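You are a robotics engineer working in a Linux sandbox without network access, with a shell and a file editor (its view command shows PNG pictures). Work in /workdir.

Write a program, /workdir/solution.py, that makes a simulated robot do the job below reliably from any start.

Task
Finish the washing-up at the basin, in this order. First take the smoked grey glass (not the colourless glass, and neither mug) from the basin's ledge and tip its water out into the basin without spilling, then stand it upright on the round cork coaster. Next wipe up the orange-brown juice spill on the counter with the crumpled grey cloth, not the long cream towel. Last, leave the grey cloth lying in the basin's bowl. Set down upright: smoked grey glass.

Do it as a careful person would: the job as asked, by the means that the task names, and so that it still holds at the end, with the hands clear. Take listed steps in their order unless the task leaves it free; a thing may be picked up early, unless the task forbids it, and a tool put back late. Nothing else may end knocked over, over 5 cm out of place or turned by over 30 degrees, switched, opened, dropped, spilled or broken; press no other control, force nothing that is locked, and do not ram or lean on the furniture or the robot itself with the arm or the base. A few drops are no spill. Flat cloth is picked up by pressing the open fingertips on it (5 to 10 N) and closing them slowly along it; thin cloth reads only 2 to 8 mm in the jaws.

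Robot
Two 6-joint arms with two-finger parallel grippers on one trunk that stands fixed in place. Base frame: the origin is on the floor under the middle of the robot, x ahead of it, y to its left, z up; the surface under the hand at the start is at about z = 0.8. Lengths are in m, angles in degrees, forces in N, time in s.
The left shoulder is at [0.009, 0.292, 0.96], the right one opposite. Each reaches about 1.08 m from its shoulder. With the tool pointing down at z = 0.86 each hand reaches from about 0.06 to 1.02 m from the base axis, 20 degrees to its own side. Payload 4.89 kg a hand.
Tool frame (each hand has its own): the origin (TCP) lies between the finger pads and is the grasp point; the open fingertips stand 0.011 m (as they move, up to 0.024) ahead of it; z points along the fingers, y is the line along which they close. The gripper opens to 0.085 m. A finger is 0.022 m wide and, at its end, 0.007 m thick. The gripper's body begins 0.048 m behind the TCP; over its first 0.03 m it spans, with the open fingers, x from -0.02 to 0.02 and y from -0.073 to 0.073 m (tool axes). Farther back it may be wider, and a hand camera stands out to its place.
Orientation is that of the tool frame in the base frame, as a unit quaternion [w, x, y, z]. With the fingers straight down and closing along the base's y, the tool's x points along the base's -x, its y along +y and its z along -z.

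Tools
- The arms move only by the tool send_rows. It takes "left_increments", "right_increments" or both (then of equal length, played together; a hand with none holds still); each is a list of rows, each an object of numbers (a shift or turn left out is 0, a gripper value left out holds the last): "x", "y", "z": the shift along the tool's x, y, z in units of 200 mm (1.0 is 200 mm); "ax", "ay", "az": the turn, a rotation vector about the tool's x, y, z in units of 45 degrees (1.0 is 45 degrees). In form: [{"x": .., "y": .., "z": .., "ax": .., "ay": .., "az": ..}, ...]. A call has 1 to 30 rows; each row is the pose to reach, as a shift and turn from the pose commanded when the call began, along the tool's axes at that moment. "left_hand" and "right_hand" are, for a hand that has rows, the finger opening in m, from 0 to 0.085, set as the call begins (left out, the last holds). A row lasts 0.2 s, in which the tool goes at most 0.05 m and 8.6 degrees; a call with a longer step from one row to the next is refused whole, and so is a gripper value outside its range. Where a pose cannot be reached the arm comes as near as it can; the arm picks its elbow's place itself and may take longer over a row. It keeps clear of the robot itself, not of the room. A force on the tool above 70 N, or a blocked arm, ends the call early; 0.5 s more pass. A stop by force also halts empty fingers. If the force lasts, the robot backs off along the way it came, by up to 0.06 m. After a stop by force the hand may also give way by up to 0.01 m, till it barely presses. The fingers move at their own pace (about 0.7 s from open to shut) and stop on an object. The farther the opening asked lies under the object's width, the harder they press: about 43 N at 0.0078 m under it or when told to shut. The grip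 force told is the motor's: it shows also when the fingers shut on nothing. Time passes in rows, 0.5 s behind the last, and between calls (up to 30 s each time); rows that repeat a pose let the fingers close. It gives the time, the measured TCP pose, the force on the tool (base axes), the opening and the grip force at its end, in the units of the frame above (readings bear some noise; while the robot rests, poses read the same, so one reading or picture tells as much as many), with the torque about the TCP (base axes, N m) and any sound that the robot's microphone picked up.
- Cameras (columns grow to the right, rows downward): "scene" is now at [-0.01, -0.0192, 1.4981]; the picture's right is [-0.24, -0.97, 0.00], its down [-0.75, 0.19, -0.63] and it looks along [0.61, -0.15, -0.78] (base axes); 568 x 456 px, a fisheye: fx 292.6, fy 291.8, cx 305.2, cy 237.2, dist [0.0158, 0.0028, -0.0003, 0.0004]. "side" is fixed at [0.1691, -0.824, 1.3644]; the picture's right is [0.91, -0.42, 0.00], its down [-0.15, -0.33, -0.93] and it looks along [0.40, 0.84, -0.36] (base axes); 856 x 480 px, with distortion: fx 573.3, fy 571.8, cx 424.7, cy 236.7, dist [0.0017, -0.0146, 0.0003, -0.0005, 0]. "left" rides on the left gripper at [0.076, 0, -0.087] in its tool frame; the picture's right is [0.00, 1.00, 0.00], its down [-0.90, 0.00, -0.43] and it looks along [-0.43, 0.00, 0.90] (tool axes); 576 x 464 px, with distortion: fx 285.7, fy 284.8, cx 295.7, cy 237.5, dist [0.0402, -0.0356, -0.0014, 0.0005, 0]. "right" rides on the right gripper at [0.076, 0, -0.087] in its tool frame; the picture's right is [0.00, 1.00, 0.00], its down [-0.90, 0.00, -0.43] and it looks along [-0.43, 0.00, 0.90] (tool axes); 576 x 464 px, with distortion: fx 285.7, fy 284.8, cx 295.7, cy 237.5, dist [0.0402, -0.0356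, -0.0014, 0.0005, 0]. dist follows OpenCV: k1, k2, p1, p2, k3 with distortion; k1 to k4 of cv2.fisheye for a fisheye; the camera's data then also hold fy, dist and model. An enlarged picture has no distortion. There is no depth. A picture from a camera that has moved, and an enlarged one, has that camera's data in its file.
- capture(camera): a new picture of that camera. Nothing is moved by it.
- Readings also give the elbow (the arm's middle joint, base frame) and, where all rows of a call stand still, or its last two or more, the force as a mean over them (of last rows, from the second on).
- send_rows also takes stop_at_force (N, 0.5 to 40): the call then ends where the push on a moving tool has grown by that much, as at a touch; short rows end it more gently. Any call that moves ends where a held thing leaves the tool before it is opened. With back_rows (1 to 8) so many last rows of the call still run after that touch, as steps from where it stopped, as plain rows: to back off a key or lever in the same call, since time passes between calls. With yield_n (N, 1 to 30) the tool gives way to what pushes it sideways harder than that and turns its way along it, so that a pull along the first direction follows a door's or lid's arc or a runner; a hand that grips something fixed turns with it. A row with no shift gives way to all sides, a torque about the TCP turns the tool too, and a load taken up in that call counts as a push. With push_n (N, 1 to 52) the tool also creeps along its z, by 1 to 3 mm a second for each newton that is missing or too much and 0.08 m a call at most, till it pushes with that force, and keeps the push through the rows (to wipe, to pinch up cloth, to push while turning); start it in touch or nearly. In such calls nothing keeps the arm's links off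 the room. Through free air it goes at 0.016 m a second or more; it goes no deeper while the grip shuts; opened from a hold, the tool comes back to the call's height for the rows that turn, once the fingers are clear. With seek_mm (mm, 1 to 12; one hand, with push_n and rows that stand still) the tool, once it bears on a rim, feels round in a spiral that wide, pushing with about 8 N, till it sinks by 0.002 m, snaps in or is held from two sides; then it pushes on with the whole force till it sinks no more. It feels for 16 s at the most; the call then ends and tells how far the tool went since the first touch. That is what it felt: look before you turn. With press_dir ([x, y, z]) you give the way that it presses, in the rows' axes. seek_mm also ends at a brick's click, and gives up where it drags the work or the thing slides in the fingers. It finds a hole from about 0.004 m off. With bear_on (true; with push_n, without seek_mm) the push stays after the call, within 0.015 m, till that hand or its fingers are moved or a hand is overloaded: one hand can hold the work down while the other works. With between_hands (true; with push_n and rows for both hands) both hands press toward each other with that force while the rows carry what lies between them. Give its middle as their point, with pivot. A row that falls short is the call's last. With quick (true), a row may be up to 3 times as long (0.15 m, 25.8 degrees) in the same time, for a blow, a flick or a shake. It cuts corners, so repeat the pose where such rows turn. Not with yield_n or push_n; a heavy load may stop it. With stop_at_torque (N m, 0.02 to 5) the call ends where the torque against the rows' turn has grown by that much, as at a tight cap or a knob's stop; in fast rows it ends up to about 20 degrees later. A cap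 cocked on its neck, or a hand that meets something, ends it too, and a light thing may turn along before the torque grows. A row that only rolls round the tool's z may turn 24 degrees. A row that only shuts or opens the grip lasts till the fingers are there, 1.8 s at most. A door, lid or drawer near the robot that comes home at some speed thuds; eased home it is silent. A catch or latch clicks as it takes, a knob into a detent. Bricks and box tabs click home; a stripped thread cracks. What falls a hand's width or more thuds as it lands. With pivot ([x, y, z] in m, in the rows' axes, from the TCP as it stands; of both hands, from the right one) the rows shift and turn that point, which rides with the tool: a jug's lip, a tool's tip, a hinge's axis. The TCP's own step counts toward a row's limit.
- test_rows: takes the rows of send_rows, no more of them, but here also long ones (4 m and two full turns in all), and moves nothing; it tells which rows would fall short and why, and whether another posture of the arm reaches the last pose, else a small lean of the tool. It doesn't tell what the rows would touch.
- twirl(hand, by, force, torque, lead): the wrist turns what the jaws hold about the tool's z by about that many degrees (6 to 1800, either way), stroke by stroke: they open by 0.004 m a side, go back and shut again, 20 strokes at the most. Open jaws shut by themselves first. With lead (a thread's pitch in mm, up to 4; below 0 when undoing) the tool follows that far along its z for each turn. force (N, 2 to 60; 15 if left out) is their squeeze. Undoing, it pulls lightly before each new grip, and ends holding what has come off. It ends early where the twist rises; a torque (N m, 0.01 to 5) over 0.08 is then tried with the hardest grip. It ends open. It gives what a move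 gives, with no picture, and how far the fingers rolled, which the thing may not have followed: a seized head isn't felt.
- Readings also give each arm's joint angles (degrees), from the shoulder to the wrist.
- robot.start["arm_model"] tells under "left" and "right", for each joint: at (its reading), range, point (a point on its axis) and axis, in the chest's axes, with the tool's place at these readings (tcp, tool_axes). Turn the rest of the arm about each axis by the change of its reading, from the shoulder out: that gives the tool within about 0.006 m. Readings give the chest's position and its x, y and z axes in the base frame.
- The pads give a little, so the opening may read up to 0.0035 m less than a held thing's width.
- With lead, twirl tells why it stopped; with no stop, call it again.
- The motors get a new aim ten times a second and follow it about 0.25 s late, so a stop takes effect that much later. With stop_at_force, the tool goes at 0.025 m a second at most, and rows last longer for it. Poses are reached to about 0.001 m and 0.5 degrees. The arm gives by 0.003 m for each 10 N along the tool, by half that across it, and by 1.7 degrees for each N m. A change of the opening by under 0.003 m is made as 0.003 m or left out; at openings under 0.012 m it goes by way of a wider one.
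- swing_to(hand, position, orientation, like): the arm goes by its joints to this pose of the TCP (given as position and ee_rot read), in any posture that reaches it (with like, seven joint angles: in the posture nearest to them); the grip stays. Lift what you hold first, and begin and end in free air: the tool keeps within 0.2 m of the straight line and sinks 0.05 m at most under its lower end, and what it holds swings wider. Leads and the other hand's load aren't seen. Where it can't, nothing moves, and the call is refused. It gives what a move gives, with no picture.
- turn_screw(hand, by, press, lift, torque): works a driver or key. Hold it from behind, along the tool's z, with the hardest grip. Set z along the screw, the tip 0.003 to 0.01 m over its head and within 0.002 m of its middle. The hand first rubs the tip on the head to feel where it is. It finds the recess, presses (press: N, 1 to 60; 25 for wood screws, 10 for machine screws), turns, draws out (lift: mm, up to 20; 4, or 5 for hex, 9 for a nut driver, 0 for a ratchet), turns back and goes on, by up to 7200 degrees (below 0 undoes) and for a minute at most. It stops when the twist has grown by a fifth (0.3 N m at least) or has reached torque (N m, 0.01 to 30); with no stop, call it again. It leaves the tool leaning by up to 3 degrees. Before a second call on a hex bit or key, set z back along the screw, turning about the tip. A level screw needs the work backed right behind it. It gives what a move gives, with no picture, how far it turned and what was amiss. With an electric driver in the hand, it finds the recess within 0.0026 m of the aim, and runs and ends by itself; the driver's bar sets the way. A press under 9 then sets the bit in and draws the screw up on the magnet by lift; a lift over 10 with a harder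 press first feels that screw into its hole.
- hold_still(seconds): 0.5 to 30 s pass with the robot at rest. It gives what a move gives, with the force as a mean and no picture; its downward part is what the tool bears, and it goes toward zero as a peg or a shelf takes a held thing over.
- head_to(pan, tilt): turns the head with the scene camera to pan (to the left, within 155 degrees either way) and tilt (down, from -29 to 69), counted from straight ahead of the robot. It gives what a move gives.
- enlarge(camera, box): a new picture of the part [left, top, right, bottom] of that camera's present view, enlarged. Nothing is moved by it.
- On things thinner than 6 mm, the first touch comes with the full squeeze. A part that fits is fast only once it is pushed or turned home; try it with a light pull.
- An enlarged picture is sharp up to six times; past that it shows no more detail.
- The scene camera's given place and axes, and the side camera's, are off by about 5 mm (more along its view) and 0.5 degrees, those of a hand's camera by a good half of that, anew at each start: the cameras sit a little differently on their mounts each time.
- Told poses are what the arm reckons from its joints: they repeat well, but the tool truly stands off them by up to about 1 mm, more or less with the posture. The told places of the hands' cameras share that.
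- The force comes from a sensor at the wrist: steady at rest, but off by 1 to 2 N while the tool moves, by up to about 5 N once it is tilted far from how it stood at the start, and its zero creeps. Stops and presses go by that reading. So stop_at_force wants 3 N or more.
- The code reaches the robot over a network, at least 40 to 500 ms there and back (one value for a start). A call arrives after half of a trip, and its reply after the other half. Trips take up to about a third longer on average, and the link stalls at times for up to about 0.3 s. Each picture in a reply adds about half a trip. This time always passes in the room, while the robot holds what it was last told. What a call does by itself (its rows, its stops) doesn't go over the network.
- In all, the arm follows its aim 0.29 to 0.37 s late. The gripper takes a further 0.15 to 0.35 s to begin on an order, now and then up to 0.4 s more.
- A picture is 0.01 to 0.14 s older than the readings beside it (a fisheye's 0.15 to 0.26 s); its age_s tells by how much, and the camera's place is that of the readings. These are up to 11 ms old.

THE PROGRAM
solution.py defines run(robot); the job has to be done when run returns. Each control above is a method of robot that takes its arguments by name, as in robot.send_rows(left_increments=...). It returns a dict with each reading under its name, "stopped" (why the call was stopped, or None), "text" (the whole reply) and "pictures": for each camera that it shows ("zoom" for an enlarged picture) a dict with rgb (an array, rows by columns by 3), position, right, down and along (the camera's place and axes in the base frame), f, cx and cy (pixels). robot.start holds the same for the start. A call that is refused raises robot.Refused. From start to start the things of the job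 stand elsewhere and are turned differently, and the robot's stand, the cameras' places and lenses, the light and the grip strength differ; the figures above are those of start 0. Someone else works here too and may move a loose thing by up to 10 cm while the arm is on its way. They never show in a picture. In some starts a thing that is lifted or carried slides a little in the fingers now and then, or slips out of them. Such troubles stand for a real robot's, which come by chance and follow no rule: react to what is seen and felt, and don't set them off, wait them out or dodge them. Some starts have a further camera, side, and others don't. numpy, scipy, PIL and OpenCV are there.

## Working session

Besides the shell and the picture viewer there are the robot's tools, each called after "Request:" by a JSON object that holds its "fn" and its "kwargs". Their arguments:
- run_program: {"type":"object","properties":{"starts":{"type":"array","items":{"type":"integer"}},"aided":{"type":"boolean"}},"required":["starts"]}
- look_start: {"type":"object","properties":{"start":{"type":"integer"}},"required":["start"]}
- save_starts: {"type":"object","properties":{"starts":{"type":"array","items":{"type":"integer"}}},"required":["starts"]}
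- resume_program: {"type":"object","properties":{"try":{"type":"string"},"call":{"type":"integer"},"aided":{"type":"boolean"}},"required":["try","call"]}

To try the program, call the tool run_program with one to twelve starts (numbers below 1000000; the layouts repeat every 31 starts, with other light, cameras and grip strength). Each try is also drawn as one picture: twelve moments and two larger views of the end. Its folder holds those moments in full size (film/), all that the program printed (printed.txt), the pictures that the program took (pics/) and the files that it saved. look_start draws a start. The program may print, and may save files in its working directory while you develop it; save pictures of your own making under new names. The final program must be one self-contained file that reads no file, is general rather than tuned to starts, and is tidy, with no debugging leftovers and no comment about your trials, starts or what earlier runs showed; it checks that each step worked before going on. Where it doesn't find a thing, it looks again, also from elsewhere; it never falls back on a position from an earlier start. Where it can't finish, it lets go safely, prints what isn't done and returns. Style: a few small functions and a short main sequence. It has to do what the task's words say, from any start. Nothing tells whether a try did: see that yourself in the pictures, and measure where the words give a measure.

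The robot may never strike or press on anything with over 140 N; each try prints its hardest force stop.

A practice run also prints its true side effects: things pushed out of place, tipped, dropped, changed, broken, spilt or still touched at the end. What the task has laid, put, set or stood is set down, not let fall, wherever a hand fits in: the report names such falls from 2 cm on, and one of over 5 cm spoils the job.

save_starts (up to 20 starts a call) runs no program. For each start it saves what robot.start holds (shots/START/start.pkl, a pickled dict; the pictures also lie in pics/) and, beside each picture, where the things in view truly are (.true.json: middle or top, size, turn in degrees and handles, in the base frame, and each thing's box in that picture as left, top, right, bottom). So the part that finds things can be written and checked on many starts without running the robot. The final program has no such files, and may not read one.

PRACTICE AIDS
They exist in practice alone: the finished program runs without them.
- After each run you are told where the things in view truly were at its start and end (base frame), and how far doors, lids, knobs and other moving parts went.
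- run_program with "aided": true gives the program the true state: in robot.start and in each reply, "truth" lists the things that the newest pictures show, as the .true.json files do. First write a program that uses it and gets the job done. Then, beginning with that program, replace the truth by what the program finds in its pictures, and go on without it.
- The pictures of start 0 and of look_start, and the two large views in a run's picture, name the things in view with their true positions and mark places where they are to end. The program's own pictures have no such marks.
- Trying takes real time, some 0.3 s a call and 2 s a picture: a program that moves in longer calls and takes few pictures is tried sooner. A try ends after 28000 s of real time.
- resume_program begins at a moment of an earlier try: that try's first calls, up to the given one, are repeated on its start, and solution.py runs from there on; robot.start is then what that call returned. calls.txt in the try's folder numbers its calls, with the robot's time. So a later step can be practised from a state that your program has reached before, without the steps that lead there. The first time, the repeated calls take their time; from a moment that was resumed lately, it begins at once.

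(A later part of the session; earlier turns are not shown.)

```bash
cd /workdir; ls -la . dev runs | head -100; cat dev/head.py dev/vision.py
```

```text
.:
total 40
drwxr-xr-x  7 agent agent 4096 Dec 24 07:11 .
drwxr-xr-x 22 root  root  4096 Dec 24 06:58 ..
drwxr-xr-x  2 agent agent 4096 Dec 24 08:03 dev
drwxr-xr-x  2 agent agent 4096 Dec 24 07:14 pics
drwxr-xr-x 16 agent agent 4096 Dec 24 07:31 runs
drwxr-xr-x 33 agent agent 4096 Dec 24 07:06 shots
-rw-r--r--  1 agent agent 7696 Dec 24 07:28 solution.py
drwxr-xr-x  3 agent agent 4096 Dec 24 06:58 start0
-rw-r--r--  1 agent agent  995 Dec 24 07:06 tab.py

dev:
total 108
drwxr-xr-x 2 agent agent 4096 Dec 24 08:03 .
drwxr-xr-x 7 agent agent 4096 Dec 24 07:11 ..
-rw-r--r-- 1 agent agent  644 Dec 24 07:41 common.py
-rw-r--r-- 1 agent agent 2763 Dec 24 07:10 e1.py
-rw-r--r-- 1 agent agent 2556 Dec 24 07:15 e2.py
-rw-r--r-- 1 agent agent 3808 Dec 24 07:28 e3.py
-rw-r--r-- 1 agent agent 1108 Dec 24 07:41 head.py
-rw-r--r-- 1 agent agent 1792 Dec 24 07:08 kin.py
-rw-r--r-- 1 agent agent 2750 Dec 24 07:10 lib0.py
-rw-r--r-- 1 agent agent  961 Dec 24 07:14 mont.py
-rw-r--r-- 1 agent agent  626 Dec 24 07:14 t1.py
-rw-r--r-- 1 agent agent  871 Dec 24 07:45 t10.py
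-rw-r--r-- 1 agent agent  692 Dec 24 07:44 t11.py
-rw-r--r-- 1 agent agent 1511 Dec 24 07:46 t12.py
-rw-r--r-- 1 agent agent 1234 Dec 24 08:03 t13.py
-rw-r--r-- 1 agent agent  399 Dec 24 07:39 t2.py
-rw-r--r-- 1 agent agent  895 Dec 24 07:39 t3.py
-rw-r--r-- 1 agent agent  619 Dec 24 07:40 t4.py
-rw-r--r-- 1 agent agent  882 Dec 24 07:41 t5.py
-rw-r--r-- 1 agent agent  753 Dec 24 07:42 t6.py
-rw-r--r-- 1 agent agent  610 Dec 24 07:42 t7.py
-rw-r--r-- 1 agent agent  225 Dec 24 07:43 t8.py
-rw-r--r-- 1 agent agent 1389 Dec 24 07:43 t9.py
-rw-r--r-- 1 agent agent 1138 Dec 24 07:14 vis0.py
-rw-r--r-- 1 agent agent 9459 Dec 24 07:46 vision.py

runs:
total 64
drwxr-xr-x 16 agent agent 4096 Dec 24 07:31 .
drwxr-xr-x  7 agent agent 4096 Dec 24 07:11 ..
drwxr-xr-x  4 agent agent 4096 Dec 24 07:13 003_start0
drwxr-xr-x  4 agent agent 4096 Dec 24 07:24 004_start0
drwxr-xr-x  4 agent agent 4096 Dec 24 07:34 005_start1
drwxr-xr-x  4 agent agent 4096 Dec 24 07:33 005_start11
drwxr-xr-x  4 agent agent 4096 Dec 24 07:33 005_start13
drwxr-xr-x  4 agent agent 4096 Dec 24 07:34 005_start14
drwxr-xr-x  4 agent agent 4096 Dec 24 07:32 005_start16
drwxr-xr-x  4 agent agent 4096 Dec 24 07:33 005_start18
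drwxr-xr-x  4 agent agent 4096 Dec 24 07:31 005_start26
drwxr-xr-x  4 agent agent 4096 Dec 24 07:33 005_start27
drwxr-xr-x  4 agent agent 4096 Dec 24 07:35 005_start4
drwxr-xr-x  4 agent agent 4096 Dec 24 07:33 005_start5
drwxr-xr-x  4 agent agent 4096 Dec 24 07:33 005_start7
drwxr-xr-x  4 agent agent 4096 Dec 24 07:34 005_start9
"""Empty the smoked glass into the basin, stand it on the coaster, wipe up the juice, lay the cloth in the bowl."""
from types import SimpleNamespace

import cv2
import numpy as np
from scipy import ndimage
from scipy.spatial.transform import Rotation

# Sizes of the things (m).
COUNTER_Z = 0.8
RIM_Z, BOWL_Z = COUNTER_Z + 0.122, COUNTER_Z + 0.028
BASIN_HALF = np.array([0.217, 0.25])
BOWL_MIDDLE, BOWL_HALF = np.array([-0.045, 0.0]), np.array([0.15, 0.23])
GLASS_FOOT_R, GLASS_RIM_R, GLASS_HEIGHT = 0.033, 0.0395, 0.087
COASTER_R, COASTER_Z = 0.05, COUNTER_Z + 0.006
UP = np.array([0.0, 0.0, 1.0])


class Failed(Exception):
    """A step that cannot be finished."""


def turn(axes, *degrees):
    return Rotation.from_euler(axes, np.squeeze(degrees), degrees=True).as_matrix()


def at_height(xy, z):
    xy = np.asarray(xy, float)[..., :2]
    return np.concatenate([xy, np.broadcast_to(z, xy.shape[:-1])[..., None]], -1)


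def grid(*axes):
    return np.stack(np.meshgrid(*axes, indexing="ij"), -1)


def span(half, step):
    count = round(half / step)
    return np.arange(-count, count + 1) * step


# ---------------------------------------------------------------- pictures

def project(pic, points):
    """Pixels of base-frame points; far outside the picture for those that it cannot show."""
    ray = np.asarray(points, float) - pic["position"]
    x, y, z = ray @ pic["right"], ray @ pic["down"], ray @ pic["along"]
    k = pic.get("dist", np.zeros(5))
    if pic.get("model") == "fisheye":
        r = np.hypot(x, y) + 1e-12
        a = np.arctan2(r, z)
        scale = a * (1 + k[0] * a**2 + k[1] * a**4 + k[2] * a**6 + k[3] * a**8) / r
        u, v, seen = x * scale, y * scale, a < 1.05
    else:
        x, y = x / np.maximum(z, 1e-3), y / np.maximum(z, 1e-3)
        r2 = x * x + y * y
        scale = 1 + k[0] * r2 + k[1] * r2**2 + k[4] * r2**3
        u = x * scale + 2 * k[2] * x * y + k[3] * (r2 + 2 * x * x)
        v = y * scale + 2 * k[3] * x * y + k[2] * (r2 + 2 * y * y)
        seen = (z > 0) & (r2 < 2)
    pixels = np.stack([pic["cx"] + pic["f"] * u, pic["cy"] + pic.get("fy", pic["f"]) * v])
    return np.where(seen, pixels, -1e4)


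def sample(image, pic, points):
    """Values of a one-channel image at base-frame points, NaN outside the picture."""
    return ndimage.map_coordinates(image, project(pic, points)[::-1], order=1, cval=np.nan)


def log_colours(pic, blur):
    return np.log(cv2.GaussianBlur(pic["rgb"].astype(np.float32), (0, 0), blur) + 4)


def climb(score, start, steps):
    """The best point near start on ever finer grids, and its score."""
    for step in steps:
        points = start + grid(*[span(5 * step, step)] * 3).reshape(-1, 3)
        scores = score(points, step)
        start = points[scores.argmax()]
    return start, scores.max()


def mounting_error(pic, tcp, axes):
    """How far a hand's camera sits from its told place (tool axes), from the edges of the open finger pads."""
    light = log_colours(pic, 0.7).mean(2)
    edges = [((-0.011, 0.0428, -0.016), (-0.011, 0.0428, 0.008), (0.5, 1, 0)),
             ((-0.008, 0.0428, 0.011), (0.008, 0.0428, 0.011), (0, 1, 0)),
             ((0.011, 0.0432, 0.011), (0.011, 0.0492, 0.011), (1, 0, -1)),
             ((0.011, 0.0442, -0.025), (0.011, 0.0442, 0.009), (0, 1, 0)),
             ((0.011, 0.0502, -0.025), (0.011, 0.0502, 0.009), (0, 1, 0)),
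             ((0.011, 0.0447, -0.0265), (0.011, 0.0497, -0.0265), (1, 0, 0))]
    pads = np.array([[np.linspace(a, b, 8), np.tile(across, (8, 1))] for a, b, across in edges])
    points, across = np.concatenate([*pads, *(pads * [1, -1, 1])], axis=1)

    def score(errors, step):
        one, other = (sample(light, pic, tcp + (points + way * step * across - errors[:, None]) @ axes.T)
                      for way in (-0.8, 0.8))
        return np.tanh(np.abs(one - other) / 0.4).mean(1)

    return climb(score, np.zeros(3), (0.0012, 0.0006, 0.0003))


# ---------------------------------------------------------------- finding the basin and the glass

def on_basin(basin, local):
    """Base-frame x, y of points given in the basin's own axes (x toward its ledge)."""
    return basin.middle + np.asarray(local) @ basin.axes.T


def find_basin(pic):
    """Fits the outline of the rim, which is brighter than what lies round it."""
    light, step = log_colours(pic, 0.7).mean(2), 0.004
    depth, width = np.round(BASIN_HALF / step).astype(int)
    front, back, right, left = edges = np.zeros((4, 2 * depth + 1, 2 * width + 1), np.float32)
    front[0, 15:-15] = back[-1, :15] = back[-1, -15:] = right[15:, 0] = left[15:, -1] = 1
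    best = None
    for yaw in span(15, 1.5):
        axes = turn("z", yaw)[:2, :2]
        xy = grid(np.arange(0.3, 1.35, step), np.arange(-0.8, 0.9, step)) @ axes.T
        plane = np.nan_to_num(sample(light, pic, at_height(xy, RIM_Z)))
        along_x, along_y = np.clip(np.array(np.gradient(plane)) / 0.04, -1, 1)
        fit = sum(cv2.filter2D(cv2.dilate(slope, None), -1, edge)
                  for slope, edge in zip((along_x, -along_x, along_y, -along_y), edges)) / edges.sum()
        bright = ndimage.uniform_filter(1.0 * (plane > np.percentile(plane, 90) - 0.6), (2 * depth, 2 * width))
        fit = ndimage.gaussian_filter(fit, 1) * (bright > 0.7)
        if best is None or fit.max() > best.score:
            best = SimpleNamespace(middle=xy.reshape(-1, 2)[fit.argmax()], axes=axes, score=fit.max())
    return best if best.score > 0.6 else None


def glass_outline(eye, feet, grow):
    """Outlines (rim, sides, foot) of upright glasses on these feet as seen from the eye, grown by a margin."""
    away = feet[:, None, :2] - eye[:2]
    heading = np.arctan2(away[..., 1], away[..., 0])
    taper = (GLASS_RIM_R - GLASS_FOOT_R) / GLASS_HEIGHT
    at_eye = GLASS_FOOT_R + taper * (eye[2] - feet[:, None, 2])
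    side = np.pi - np.arccos(np.clip(at_eye / np.linalg.norm(away, axis=-1), -1, 1))
    t, one = np.linspace(0, 1, 16), np.ones(16)
    angle = heading + np.hstack([side * (2 * t - 1), side * one, -side * one, side + 2 * (np.pi - side) * t])
    level = np.hstack([one, t, t, 0 * t])
    radius = GLASS_FOOT_R + taper * GLASS_HEIGHT * level + grow
    height = level * (GLASS_HEIGHT + 2 * grow) - grow + 0 * angle
    return feet[:, None] + np.stack([radius * np.cos(angle), radius * np.sin(angle), height], -1)


def glass_scores(light, pic, feet, margin):
    """How well a glass that dims its background moderately fits on each of these feet, up to 1."""
    inner, outer = (sample(light, pic, glass_outline(pic["position"], feet, g)) for g in (-margin, margin))
    score = np.clip(np.nan_to_num(outer - inner) / 0.15, -0.5, 1).mean(1)
    mouth, foot = (sample(light, pic, feet + UP * z) for z in (GLASS_HEIGHT, 0.0))
    see_through = (np.median(outer[:, :16], 1) - mouth < 0.7) & (np.median(outer[:, -16:], 1) - foot < 1.0)
    return score * see_through


def find_glass(pic, places, z):
    """Foot of the smoked glass, searched near these x, y places on a surface at height z."""
    feet, light = at_height(places.reshape(-1, 2), z), log_colours(pic, 1.0).mean(2)
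    foot = feet[glass_scores(light, pic, feet, 0.004).argmax()]
    for step, margin in ((0.002, 0.002), (0.0007, 0.0012)):
        feet = foot + grid(span(5 * step, step), span(5 * step, step), span(4 * step, step)).reshape(-1, 3)
        scores = glass_scores(light, pic, feet, margin)
        foot = feet[scores.argmax()]
    return foot, scores.max()


def around(point, half, step=0.004):
    return np.asarray(point)[:2] + grid(span(half, step), span(half, step))


# ---------------------------------------------------------------- finding things that lie flat

CELL = 0.002


def top_view(pic, z, xy=None):
    """The level plane z seen from above, with its colours taken relative to the bare surface."""
    if xy is None:
        xy = grid(np.arange(0.1, 1.1, CELL), np.arange(-0.8, 0.9, CELL))
    colours = log_colours(pic, 1.0)
    r, g, b = (sample(colours[..., i], pic, at_height(xy, z)) for i in range(3))
    light = (r + g + b) / 3
    bare = light >= np.nanpercentile(light, 55)
    light, red, yellow = (np.nan_to_num(v - np.median(v[bare])) for v in (light, r - g, g - b))
    red, yellow = (ndimage.gaussian_filter(v, 0.8) for v in (red, yellow))
    grey = red - 0.4 * yellow
    return SimpleNamespace(xy=xy, light=light, red=red, grey=grey,
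                           bare=np.isfinite(r) & (light > -0.7) & (grey < 0.024) & (red < 0.1))


def patches(view, mask, least, most):
    """Connected parts of the mask with an area in this range and bare surface round them, largest first."""
    mask = ndimage.binary_fill_holes(ndimage.binary_closing(ndimage.binary_opening(mask, iterations=2), iterations=3))
    labels, _ = ndimage.label(mask)
    areas = np.bincount(labels.ravel()) * CELL**2
    for label in np.argsort(-areas):
        if label and least < areas[label] < most:
            part = labels == label
            border = ndimage.binary_dilation(part, iterations=7) & ~ndimage.binary_dilation(part, iterations=3)
            if view.bare[border].mean() > 0.5:
                yield part


def find_coaster(pic, xy=None):
    """Middle of the reddish disc, and the share of its edge that is seen."""
    view = top_view(pic, COASTER_Z, xy)
    red, fit = np.where(view.light > -1.3, view.red, np.nan), 0
    angles = np.linspace(0, 2 * np.pi, 60, endpoint=False)
    for way in np.c_[np.cos(angles), np.sin(angles)]:
        inner, outer = (np.roll(red, np.round(-way * r / CELL).astype(int), (0, 1))
                        for r in (COASTER_R - 0.004, COASTER_R + 0.004))
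        fit = fit + np.clip(np.nan_to_num(inner - outer) / 0.14, 0, 1) / len(angles)
    fit = ndimage.gaussian_filter(fit, 0.7)
    return view.xy[fit > 0.97 * fit.max()].mean(0), fit.max()


def find_spill(pic, coaster):
    """Points of the counter that the juice covers."""
    view = top_view(pic, COUNTER_Z)
    juice = (view.red > 0.16) & (view.light > -1.1) & (np.linalg.norm(view.xy - coaster, axis=-1) > COASTER_R + 0.015)
    return next((view.xy[part] for part in patches(view, juice, 0.001, 0.02)), None)


def find_cloth(pic, z, xy=None):
    """Points covered by the grey cloth where it lies on a surface at height z."""
    view = top_view(pic, z + 0.015, xy)
    cloth = (view.grey > 0.024) & (view.light < -0.05) & (view.light > -1.5)
    for part in patches(view, cloth, 0.005, 0.04):
        if -1.1 < np.median(view.light[part]) < -0.2 and np.median(view.red[part]) < 0.16:
            return view.xy[part]
    return None
```

```bash
cd /workdir; cat dev/lib0.py dev/common.py dev/kin.py dev/e3.py dev/t13.py
```

```text
import pickle
import numpy as np
from scipy.spatial.transform import Rotation as Rot

DOWN = np.diag([-1.0, 1.0, -1.0])
LEVEL = np.array([[0, 0, 1], [0, -1, 0], [1, 0, 0]], float)
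def rot(axes, *deg):
    return Rot.from_euler(axes, deg if len(deg) > 1 else deg[0], degrees=True).as_matrix()
def side(yaw, pitch, roll=0):
    return rot('ZY', yaw, pitch) @ LEVEL @ rot('z', roll)
def down(yaw=0, lean=0):
    return rot('ZY', yaw, -lean) @ DOWN
def quat(R):
    return [float(v) for v in np.roll(Rot.from_matrix(R).as_quat(), 1)]
class Bot:
    def __init__(s, robot):
        s.r = robot; s.last = robot.start; s.n = 0
    def pose(s, h):
        return np.array(s.last[h + '_position'], float), Rot.from_quat(np.roll(s.last[h + '_ee_rot'], -1)).as_matrix()
    def call(s, name, **k):
        out = getattr(s.r, name)(**k)
        if 'right_position' in out: s.last = out
        return out
    def show(s, tag, h='right'):
        L = s.last
        print(tag, 't', L['t'], L[h + '_position'], 'F', L[h + '_force'], 'T', L[h+'_torque'], 'gap', L[h + '_finger_gap'], L[h + '_grip_force'], L[h + '_joint angles'], L['stopped'], L.get('sound'))
    def move(s, h, ways, step=0.04, turn=7.0, grip=None, hold=0, **k):
        p, R = s.pose(h); path = []
        for p1, R1 in ways:
            p1 = np.array(p1, float); R1 = R if R1 is None else R1
            w = Rot.from_matrix(R.T @ R1).as_rotvec()
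            n = int(max(1, np.ceil(np.linalg.norm(p1 - p) / step), np.ceil(np.degrees(np.linalg.norm(w)) / turn)))
            path += [(p + (p1 - p) * i / n, R @ Rot.from_rotvec(w * i / n).as_matrix()) for i in range(1, n + 1)]
            p, R = p1, R1
        path += [path[-1]] * hold
        if grip is not None: k[h + '_hand'] = grip
        for a in range(0, len(path), 30):
            p0, R0 = s.pose(h)
            rows = [dict(zip(('x', 'y', 'z', 'ax', 'ay', 'az'), map(float, np.r_[R0.T @ (p - p0) / 0.2, Rot.from_matrix(R0.T @ R).as_rotvec() / (np.pi / 4)]))) for p, R in path[a:a + 30]]
            out = s.call('send_rows', **{h + '_increments': rows}, **k)
            if out['stopped']: break
        return out
    def grip(s, h, gap, n=1, **k):
        return s.call('send_rows', **{h + '_increments': [{}] * n, h + '_hand': gap}, **k)
    def snap(s, cam, tag, box=None):
        out = s.call('enlarge', camera=cam, box=box) if box else s.call('capture', camera=cam)
        pic = out['pictures']['zoom' if box else cam]
        pickle.dump(dict(pic=pic, state={k: v for k, v in s.last.items() if k != 'pictures'}, truth=out.get('truth')), open(tag + '.pkl', 'wb'))
        return pic
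def truth(out, name):
    t = out['truth']
    t = t['things'] if isinstance(t, dict) else t
    return next(x for x in t if x['name'] == name)
import sys,glob,os,json,time,pickle;sys.path.insert(0,'/workdir/dev')
exec(open('/workdir/dev/head.py').read());exec(open('/workdir/dev/vision.py').read())
from mont import mont
np.set_printoptions(precision=3,suppress=True,linewidth=160)
def L(run,tag):
    d=pickle.load(open(f'{run}/{tag}.pkl','rb'));return d['pic'],d['state'],{t['name']:t for t in (d['truth'] or [])}
def has(run,tag): return os.path.exists(f'{run}/{tag}.pkl')
def pose(st,h='right'): return np.array(st[h+'_position']),Rotation.from_quat(np.roll(st[h+'_ee_rot'],-1)).as_matrix()
def mm(v): return (np.array(v)*1000).round(1)
RUNS=sorted(glob.glob('/workdir/runs/005_*'))
import numpy as np,pickle
from scipy.spatial.transform import Rotation as Rot
from scipy.optimize import least_squares
D=pickle.load(open('/workdir/shots/0/start.pkl','rb'))
def fk(q,hand='right',pts=False):
    m=D['arm_model'][hand];R=np.eye(3);t=np.zeros(3);P=[]
    for i in range(7):
        a=np.array(m['axis'][i]);p=np.array(m['point'][i])
        P.append(R@p+t+[0,0,.96])
        if not a.any():continue
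        r=Rot.from_rotvec(a/np.linalg.norm(a)*np.radians(q[i]-m['at'][i])).as_matrix()
        t=t+R@(p-r@p);R=R@r
    out=(R@m['tcp']+t+[0,0,.96],R@np.array(m['tool_axes']).T)
    return out+(np.array(P),) if pts else out
def ik(p,R,q0,hand='right'):
    idx=[0,1,3,4,5,6]
    def f(x):
        q=np.zeros(7);q[idx]=x;a,b=fk(q,hand)
        return np.r_[a-p,0.3*Rot.from_matrix(b@R.T).as_rotvec()]
    r=least_squares(f,np.array(q0,float)[idx]);q=np.zeros(7);q[idx]=r.x
    return q,np.linalg.norm(r.fun)
def side(yaw,pitch,roll=0):
    "camera on top"
    R0=np.array([[0,0,1],[0,-1,0],[1,0,0]],float).T
    return Rot.from_euler('ZY',[yaw,pitch],degrees=True).as_matrix()@R0@Rot.from_euler('z',roll,degrees=True).as_matrix()
if __name__=='__main__':
    np.set_printoptions(precision=3,suppress=True,linewidth=150)
    print(side(0,0))
    for name,p,y,pi in [('look',(0.6,-0.2,1.15),20,25),('pre',(0.85,-0.15,1.02),25,15),('g0',(1.004,-0.125,.97),25,15),('g18',(1.004,.025,.97),25,15),('g26',(1.026,-0.096,.97),25,15),('g26',(1.054,0.025,.97),25,15),('pour',(0.78,0.1,1.0),35,10),('c',(.272,.21,.86),80,15),('c',(.326,.491,.86),80,15),('c',(.457,.037,.86),60,15),('c',(.508,.395,.86),65,15)]:
        for q0 in ([10,10,0,100,-20,-90,0],[10,10,0,100,170,90,170]):
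            q,e=ik(np.array(p),side(y,pi),q0);print(name,q.round(0),round(e,4),fk(q,pts=True)[2][3:6].ravel())
KNOWN = {}
def upd(b, tag, cam='right', box=None):
    b.snap(cam, tag, box)
    t = pickle.load(open(tag + '.pkl', 'rb'))['truth']
    for x in t:
        if 'centre' in x:
            if x['name'] in KNOWN and x['name'] in ('coaster', 'cleaning cloth', 'smoked glass') and not b.held and np.linalg.norm(np.subtract(KNOWN[x['name']]['centre'], x['centre'])) > 0.002:
                print('MOVED', tag, x['name'], KNOWN[x['name']]['centre'], x['centre'])
            KNOWN[x['name']] = x
    if b.held:
        p, R = b.pose('right'); g = KNOWN['smoked glass']
        print('  ', tag, 'inhand', (R.T @ (g['centre'] - p) * 1000).round(0), 'tilt', g['tilt'], 'gap', b.last['right_finger_gap'], b.last['right_grip_force'], b.last.get('right_mean force'), b.last['stopped'] or '')
def at(n): return np.array(KNOWN[n]['centre'])
def zbox(pic, p, half):
    u, v = project(pic, p); return [int(u - half), int(v - half), int(u + half), int(v + half)]
def run(robot):
    b = Bot(robot); b.held = False
    for x in robot.start['truth']: KNOWN[x['name']] = x
    b.move('left', [((0.42, 0.55, 1.25), DOWN)])
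    b.move('right', [((0.55, -0.40, 1.2), DOWN)])
    b.call('head_to', pan=0, tilt=45)
    upd(b, 's0', 'scene'); upd(b, 'd0'); pic = pickle.load(open('s0.pkl', 'rb'))['pic']
    B = at('basin'); bowl = B + [-0.036, 0, 0]
    upd(b, 'sz', 'scene', zbox(pic, B + [0.1, 0, 0.08], 85))
    c = at('coaster')
    b.move('left', [((c[0] + 0.03, max(c[1] + 0.15, 0.4), 1.25), DOWN)]); upd(b, 'l0', 'left')
    b.call('swing_to', hand='right', position=[0.6, -0.3, 1.15], orientation=quat(side(20, 15)), like=[0, 0, 0, 95, -10, -70, -5])
    for tag, back, up, pitch in (('r1', 0.2, 0.05, 12), ('r2', 0.13, 0.01, 5), ('r3', 0.075, 0, 5)):
        g = at('smoked glass'); yaw = np.degrees(np.arctan2(g[1] + 0.42, g[0] - 0.06)); R = side(yaw, 5); u = R[:, 2]; G = np.array([g[0], g[1], 0.972])
        b.move('right', [(G - back * u + [0, 0, up], side(yaw, pitch))]); upd(b, tag)
    g = at('smoked glass'); G = np.array([g[0], g[1], 0.972])
    b.move('right', [(G - 0.075 * u, R), (G - 0.003 * u, R)], stop_at_force=5); b.show('c'); upd(b, 'r4')
    b.grip('right', 0.0); b.held = True; b.call('hold_still', seconds=1); upd(b, 'h0')
    b.move('right', [(G + [0, 0, 0.012] - 0.01 * u, R)], step=0.005, hold=5); upd(b, 'h1')
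    b.move('right', [(G + [0, 0, 0.02] - 0.13 * u, R)], step=0.015)
    P = np.array([bowl[0], bowl[1] - 0.06, 0.99])
    b.move('right', [(P, R)], step=0.015); b.call('hold_still', seconds=2); upd(b, 'h2')
    b.move('right', [(P, side(yaw, 5, -120))], turn=3, hold=6); upd(b, 'h3')
    b.move('right', [(P, R)]); b.call('hold_still', seconds=2); upd(b, 'h4')
    yaw2 = np.degrees(np.arctan2(c[1] + 0.42, c[0] - 0.06)); R2 = side(yaw2, 5)
    C = np.array([c[0], c[1], 0.806 + 0.05]) - 0.003 * R2[:, 2]
    b.move('right', [(P + [0, 0, 0.02], R), ((C[0], C[1], 1.01), R2), (C + [0, 0, 0.03], R2)], step=0.03, hold=3); upd(b, 'h5'); upd(b, 'l1', 'left')
    c2 = at('coaster')
    if np.linalg.norm(c2 - c) > 0.003:
        print('MOVED coaster', c, c2); C += c2 - c
        b.move('right', [(C + [0, 0, 0.03], R2)])
    b.move('right', [(C - [0, 0, 0.01], R2)], step=0.003, stop_at_force=4); upd(b, 'h6')
    b.grip('right', 0.085); b.held = False
    p, _ = b.pose('right')
    b.move('right', [(p - 0.08 * R2[:, 2], R2)], step=0.015); upd(b, 'r9'); upd(b, 'l2', 'left')
    b.move('right', [(p - 0.08 * R2[:, 2] + [0, 0, 0.2], R2), ((0.55, -0.25, 1.15), side(20, 15))])
    b.call('swing_to', hand='right', position=[0.55, -0.33, 1.15], orientation=quat(DOWN), like=[0, 0, 0, 85, 80, 90, 0]); upd(b, 'd1'); upd(b, 's1', 'scene')
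    c = at('cleaning cloth')
    b.move('right', [((c[0], c[1], 1.0), DOWN)]); upd(b, 'd2')
    b.move('right', [((c[0], c[1], 0.9), DOWN)]); upd(b, 'd3')
from kin import *
np.set_printoptions(precision=3,suppress=True,linewidth=150)
def ypr(R):
    z=R[:,2];return round(np.degrees(np.arctan2(z[1],z[0]))),round(np.degrees(-np.arcsin(z[2])))
Q=[[0,0,0,82,82,90,0],[0,0,0,88,40,20,0],[0,0,0,92,10,-25,0],[0,0,0,97,-10,-70,-6]]
for q in Q:
    p,R=fk(q);print(q,p,ypr(R),np.roll(Rot.from_matrix(R).as_quat(),1))
for a,b in list(zip(Q,Q[1:]))+[(Q[1],Q[3])]:
    P=np.array([fk(np.array(a)+(np.array(b)-np.array(a))*t)[0] for t in np.linspace(0,1,30)]);u=P[-1]-P[0];u/=np.linalg.norm(u)
    d=P-P[0];print('dev',np.linalg.norm(d-np.outer(d@u,u),axis=1).max().round(3),'sink',(min(P[0,2],P[-1,2])-P[:,2].min()).round(3))
DOWN=np.diag([-1.,1,-1])
def down(yaw,lean): return Rot.from_euler('ZY',[yaw,-lean],degrees=True).as_matrix()@DOWN
print('left',ik(np.array([0.47,0.3,1.34]),down(0,-15),[20,-10,0,77,65,90,20],'left'))
for p,y,l in [((0.786,0.12,0.86),35,20),((0.786,0.12,1.1),35,20),((0.836,0.12,1.1),35,20),((0.836,0.02,1.1),30,20),((0.786,0.12,1.1),0,20),((0.786,0.12,1.1),0,25),((0.836,0.12,1.1),0,25),((0.786,0.28,0.86),0,25),((0.735,-0.28,1.1),0,0),((0.83,-0.28,1.1),0,0),((0.42,-0.3,0.83),0,0),((0.3,-0.3,0.83),0,0)]:
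    print(p,y,l,ik(np.array(p),down(y,l),[10,30,0,70,100,90,0]))
```

View /workdir/start0/pics/000_scene.png

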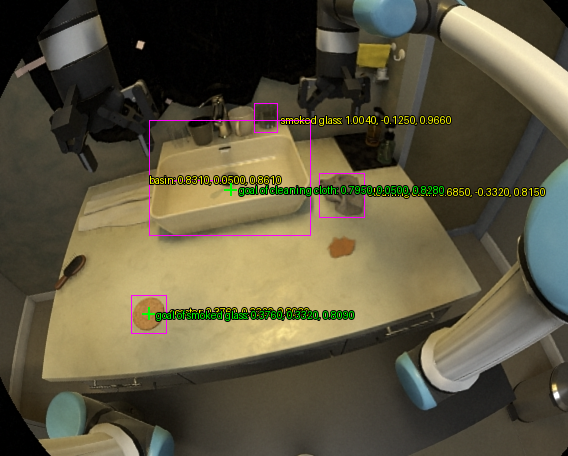

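```bash
cd /workdir; cat dev/e2.py dev/t9.py dev/t10.py dev/t12.py dev/t11.py dev/mont.py; sed -i 's/np.arcsin(z\[2\])/np.arcsin(np.clip(z[2],-1,1))/' dev/t13.py; cd dev; python3 t13.py; ls ../runs/004_start0 ../runs/003_start0
```

```text
def cl(b, tag):
    o = b.call('capture', camera='scene')
    try:
        t = truth(o, 'cleaning cloth'); print('   cloth', tag, t['centre'], t['corners'], t['top_z'], t['lies_open'])
    except StopIteration: print('no cloth')
def run(robot):
    b = Bot(robot)
    p, R = b.pose('right')
    b.move('right', [(p + [0, 0, 0.2], R), ((0.55, -0.25, 1.15), side(20, 15))]); b.show('up')
    o = b.call('swing_to', hand='right', position=[0.6, -0.33, 1.1], orientation=quat(DOWN), like=[0, 0, 0, 85, 80, 90, 0]); b.show('swung')
    b.snap('right', 'c0')
    c = np.array([0.685, -0.332]); s = np.array([0.471, -0.255]); bowl = np.array([0.795, 0.05])
    R = down(0)
    b.move('right', [((*c, 0.90), R)], hold=3); b.show('above'); b.snap('right', 'c1')
    b.move('right', [((*c, 0.805), R)], step=0.004, stop_at_force=5); b.show('touch'); b.snap('right', 'c2')
    for g in (0.06, 0.04, 0.02, 0.0):
        b.grip('right', g, n=3, push_n=6); b.show('close')
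    b.snap('right', 'c3')
    p, _ = b.pose('right')
    b.move('right', [(p + [0, 0, 0.15], R)], step=0.02, hold=3); b.show('lifted'); b.snap('right', 'c4'); cl(b, 'lifted'); b.snap('side', 'c4s')
    b.move('right', [((*s, 0.97), R)], step=0.03, hold=2); cl(b, 'over')
    b.move('right', [((*s, 0.87), R)], step=0.02)
    b.move('right', [((*s, 0.81), R)], step=0.004, stop_at_force=5); b.show('touch'); cl(b, 'down'); b.snap('side', 'c5s')
    z = b.pose('right')[0][2]
    for k in range(2):
        z = b.pose('right')[0][2]
        b.move('right', [((s[0] + dx, s[1] + dy, z), R) for dx, dy in [(-0.05, 0), (0.05, 0), (0, 0)]], step=0.012, push_n=8); b.show('wipe')
        p, _ = b.pose('right')
        b.move('right', [(p + [0, 0, 0.15], R), (p + [0.1, -0.1, 0.17], R)], step=0.025, hold=2); b.show('lifted'); cl(b, 'lifted'); b.snap('scene', 'w%d' % k, [330, 220, 450, 340])
        if k == 0:
            b.move('right', [((*s, 0.97), R), ((*s, 0.87), R)], step=0.03)
            b.move('right', [((*s, 0.81), R)], step=0.004, stop_at_force=5); b.show('touch')
    R = down(30, 20)
    B = bowl + [0, -0.04]
    b.move('right', [((0.6, -0.3, 1.1), None), ((*B, 1.1), R)], step=0.03, hold=2); b.show('over bowl'); cl(b, 'over bowl'); b.snap('side', 'c6s')
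    b.move('right', [((*B, 0.90), R)], step=0.02); cl(b, 'in')
    b.move('right', [((*B, 0.84), R)], step=0.004, stop_at_force=4); b.show('bowl touch'); cl(b, 'in')
    b.grip('right', 0.06, n=3)
    b.move('right', [((*B, 1.1), R)], step=0.02, hold=3); b.show('away'); cl(b, 'end'); b.snap('right', 'c7'); b.snap('side', 'c7s')
from common import *
import itertools
data=[]
for r in RUNS:
    if not has(r,'r1'):continue
    pic,st,_=L(r,'r1');e,s=mounting_error(pic,*pose(st))
    for tag in('r1','r2','r3','r9'):
        if has(r,tag):
            pic,st,T=L(r,tag);p,R=pose(st);pic['position']=pic['position']+R@e
            data.append((r,tag,pic,R,np.array(T['smoked glass']['centre'])-UP*0.044))
for sat,inset,absw,zw in [(0.15,0,0,0),(0.15,0,1,0),(0.15,0,1,1),(0.15,0.001,1,0),(0.25,0.001,1,0),(0.15,0.001,1,1),(0.15,0.001,0,1)]:
    E={}
    for r,tag,pic,R,G in data:
        light=log_colours(pic,0.8).mean(2)
        feet=at_height(around(G,0.04).reshape(-1,2),G[2]);foot=feet[glass_scores(light,pic,feet,0.004).argmax()]
        def score(feet,step):
            feet=feet*[1,1,zw]+UP*G[2]*(1-zw)
            m=max(step,0.0008)
            gi=np.r_[np.zeros(48),np.full(16,-inset)]
            i,o=(sample(light,pic,glass_outline(pic['position'],feet,g+gi)) for g in(-m,m))
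            d=np.nan_to_num(o-i)
            if absw: d[:,16:48]=np.abs(d[:,16:48])
            return np.tanh(d/sat).mean(1)
        f,s=climb(score,foot,(0.002,0.0007))
        if not zw:f[2]=G[2]
        E.setdefault(tag,[]).append(np.r_[mm(R.T@(f-G)),s])
    print(sat,inset,absw,zw)
    for t,v in E.items(): v=np.array(v);print('  ',t,v.mean(0).round(1)[:3],v.std(0).round(1)[:3],np.abs(v).max(0)[:3],v[:,3].min().round(2))
from common import *
def rep(pic,K):
    k=find_cloth(pic,0.8);return None if k is None else (*mm(k.mean(0)-K).astype(int).tolist(),round(len(k)*.04))
for r in RUNS:
    _,_,T=L(r,'s0');K=np.array(T['cleaning cloth']['centre'][:2])
    print(r[-7:],*[rep(L(r,tag)[0],K) for tag in('s0','d0','d1','s1','d2','d3') if has(r,tag)])
for s in range(31):
    d=pickle.load(open(f'shots/{s}/start.pkl','rb'));T={t['name']:t for f in glob.glob(f'shots/{s}/pics/*true.json') for t in json.load(open(f))['things']}
    K=np.array(T['cleaning cloth']['centre'][:2]);pic=d['pictures']['scene'];c,sc=find_coaster(pic);sp=find_spill(pic,c);b=find_basin(pic)
    print(s,rep(pic,K),rep(d['pictures']['right'],K),mm(c-T['coaster']['centre'][:2]).round(),round(sc,2),None if sp is None else round(len(sp)*.04),b and (mm(b.middle-T['basin']['centre'][:2]).round(),round(float(b.score),2)))
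from common import *
items=[]
for r in RUNS:
    _,_,T=L(r,'s0')
    items+=[(r[-7:]+tag,L(r,tag)[0],T) for tag in('s0','d0','d1','s1','d2') if has(r,tag)]
for s in range(31):
    d=pickle.load(open(f'shots/{s}/start.pkl','rb'));T={t['name']:t for f in glob.glob(f'shots/{s}/pics/*true.json') for t in json.load(open(f))['things']}
    items+=[(f'{s}s0',d['pictures']['scene'],T),(f'{s}r',d['pictures']['right'],T)]
good=[];bad=[];B=[]
for n,pic,T in items:
    if n.endswith('s0'):
        b=find_basin(pic);B.append([*mm(b.middle-T['basin']['centre'][:2]),np.degrees(b.axes[1,0]),b.score] if b else [999]*4)
    view=top_view(pic,0.815);cloth = (view.grey > 0.024) & (view.light < -0.05) & (view.light > -1.5)
    for part in patches(view,cloth,0.005,0.04):
        border = ndimage.binary_dilation(part, iterations=7) & ~ndimage.binary_dilation(part, iterations=3)
        P=view.xy[part];ev=np.sqrt(np.linalg.eigvalsh(np.cov(P.T)))
        f=[len(P)*.04,view.bare[border].mean(),np.median(view.light[part]),np.median(view.light[part])-np.median(view.light[border]),np.median(view.grey[part]),np.median(view.red[part]),ev[1]/ev[0],len(P)*CELL**2/(4*np.pi*ev.prod())]
        (good if np.linalg.norm(P.mean(0)-T['cleaning cloth']['centre'][:2])<0.08 else bad).append(f+list(P.mean(0)))
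print(len(items),len(good));print(np.percentile(good,[0,5,50,95,100],axis=0));bad=np.array(bad);bad=bad[(bad[:,5]<0.16)];print(len(bad));print(bad[np.argsort(-bad[:,1])][:14])
print(np.percentile(B,[0,5,50,95,100],axis=0))
from common import *
ims=[]
for i,tag in [(1,'d1'),(1,'s1'),(3,'d2'),(2,'d2'),(9,'d2'),(6,'s0')]:
    pic,st,T=L(RUNS[i],tag);K=np.array(T['cleaning cloth']['centre'])
    v=top_view(pic,0.815);m=(np.abs(v.xy-K[:2])<0.2).all(-1);sl=ndimage.find_objects(m.astype(int))[0]
    f=lambda v:cv2.cvtColor(np.clip(v[sl][::-1,::-1],0,255).astype(np.uint8),cv2.COLOR_GRAY2RGB)
    ims.append([f(200+v.light*150),f(128+v.red*1200),f(128+v.grey*1200)])
    inn=np.linalg.norm(v.xy-K[:2],axis=-1)<0.04
    print(RUNS[i][-7:],tag,[np.percentile(x[inn],[10,50,90]).round(3) for x in(v.light,v.red,v.grey)],np.percentile(pic['rgb'],[5,50,95]))
mont([r[j] for j in range(3) for r in ims],'pics/a.png',6,250)
import sys,pickle,numpy as np
from PIL import Image,ImageDraw
def load(f):
    if f.endswith('.pkl'): return Image.fromarray(pickle.load(open(f,'rb'))['pic']['rgb'])
    return Image.open(f).convert('RGB')
def mont(ims,out,cols=3,w=520,labels=None,gamma=1.0):
    ims=[Image.fromarray(i) if isinstance(i,np.ndarray) else i for i in ims]
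    h=int(w*ims[0].size[1]/ims[0].size[0]);rows=-(-len(ims)//cols)
    W=Image.new('RGB',(w*cols,h*rows))
    for i,im in enumerate(ims):
        s=min(w/im.size[0],h/im.size[1]);im=im.resize((int(im.size[0]*s),int(im.size[1]*s)),Image.BICUBIC)
        if gamma!=1: im=im.point(lambda v:255*(v/255)**gamma)
        if labels: ImageDraw.Draw(im).text((3,3),str(labels[i]),fill=(0,255,255))
        W.paste(im,(w*(i%cols),h*(i//cols)))
    W.save(out)
if __name__=='__main__':
    cols,w=int(sys.argv[1]),int(sys.argv[2]);fs=sys.argv[3:]
    mont([load(f) for f in fs],'/workdir/pics/a.png',cols,w,[f[-28:] for f in fs],0.75)
[0, 0, 0, 82, 82, 90, 0] [ 0.548 -0.286  1.197] (164, 90) [-0. -0.  1.  0.]
[0, 0, 0, 88, 40, 20, 0] [ 0.457 -0.059  1.269] (105, 13) [-0.333  0.233  0.748  0.524]
[0, 0, 0, 92, 10, -25, 0] [ 0.567 -0.067  1.287] (65, -3) [-0.352  0.553  0.406  0.637]
[0, 0, 0, 97, -10, -70, -6] [ 0.637 -0.203  1.175] (21, 16) [-0.109  0.785  0.145  0.592]
dev 0.054 sink 0.015
dev 0.029 sink 0.0
dev 0.023 sink 0.0
dev 0.088 sink 0.0
left (array([-1.711,  6.198,  0.   , 50.149, 41.363, 90.445, -1.658]), np.float64(3.5670038873645574e-09))
(0.786, 0.12, 0.86) 35 20 (array([ 27.425,  56.023,   0.   ,  55.527, 131.393,  87.417,  -7.114]), np.float64(1.065818672158011e-07))
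(0.786, 0.12, 1.1) 35 20 (array([ 27.425,  51.09 ,   0.   ,  29.129, 100.062,  87.417,  -7.114]), np.float64(5.966326217887694e-11))
(0.836, 0.12, 1.1) 35 20 (array([25.773, 66.35 ,  0.   , -0.013, 87.131, 86.708, -8.612]), np.float64(0.008558552529734812))
(0.836, 0.02, 1.1) 30 20 (array([ 19.976,  47.829,   0.   ,  35.076, 102.628,  86.588,  -9.422]), np.float64(3.281966191317277e-08))
(0.786, 0.12, 1.1) 0 20 (array([ 30.834,  56.925,   0.   ,  17.432,  91.716, 100.097,  29.297]), np.float64(1.4825398406658089e-07))
(0.786, 0.12, 1.1) 0 25 (array([ 31.538,  51.71 ,   0.   ,  29.616, 103.005, 102.772,  29.092]), np.float64(1.385979549742107e-10))
(0.836, 0.12, 1.1) 0 25 (array([ 29.705,  67.138,   0.   ,  -0.   ,  89.991, 101.979,  27.183]), np.float64(0.006588469507431897))
(0.786, 0.28, 0.86) 0 25 (array([ 39.852,  84.45 ,   0.   ,  -0.003, 106.028, 105.277,  36.613]), np.float64(0.017128104798979138))
(0.735, -0.28, 1.1) 0 0 (array([ 0.508, 25.687,  0.   , 64.451, 90.142, 90.001,  0.517]), np.float64(2.1001993389632007e-07))
(0.83, -0.28, 1.1) 0 0 (array([ 0.446, 42.067,  0.   , 38.158, 80.229, 90.001,  0.454]), np.float64(4.998938979203604e-09))
(0.42, -0.3, 0.83) 0 0 (array([ -2.244,   2.495,   0.   , 140.384, 142.883,  90.001,  -2.236]), np.float64(2.080040085226672e-10))
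(0.3, -0.3, 0.83) 0 0 (array([ -3.396, 117.018,   0.   , 204.076, 321.098,  90.001,  -3.387]), np.float64(1.6439893537838012e-08))
../runs/003_start0:
calls.txt
film
film.png
left0.pkl
left1.pkl
left2.pkl
p100.pkl
p115.pkl
p130.pkl
p40.pkl
p60.pkl
p70.pkl
p80.pkl
p90.pkl
pics
printed.txt
r0.pkl
r1.pkl
r1z.pkl
r2.pkl
r3.pkl
r4.pkl
r5.pkl
r6.pkl
r7.pkl
r8.pkl
r9.pkl
scene0.pkl
scene1.pkl
scenez.pkl
scenez2.pkl
scenez3.pkl
solution.py

../runs/004_start0:
c0.pkl
c1.pkl
c2.pkl
c3.pkl
c4.pkl
c4s.pkl
c5s.pkl
c6s.pkl
c7.pkl
c7s.pkl
calls.txt
film
film.png
pics
printed.txt
solution.py
w0.pkl
w1.pkl
```

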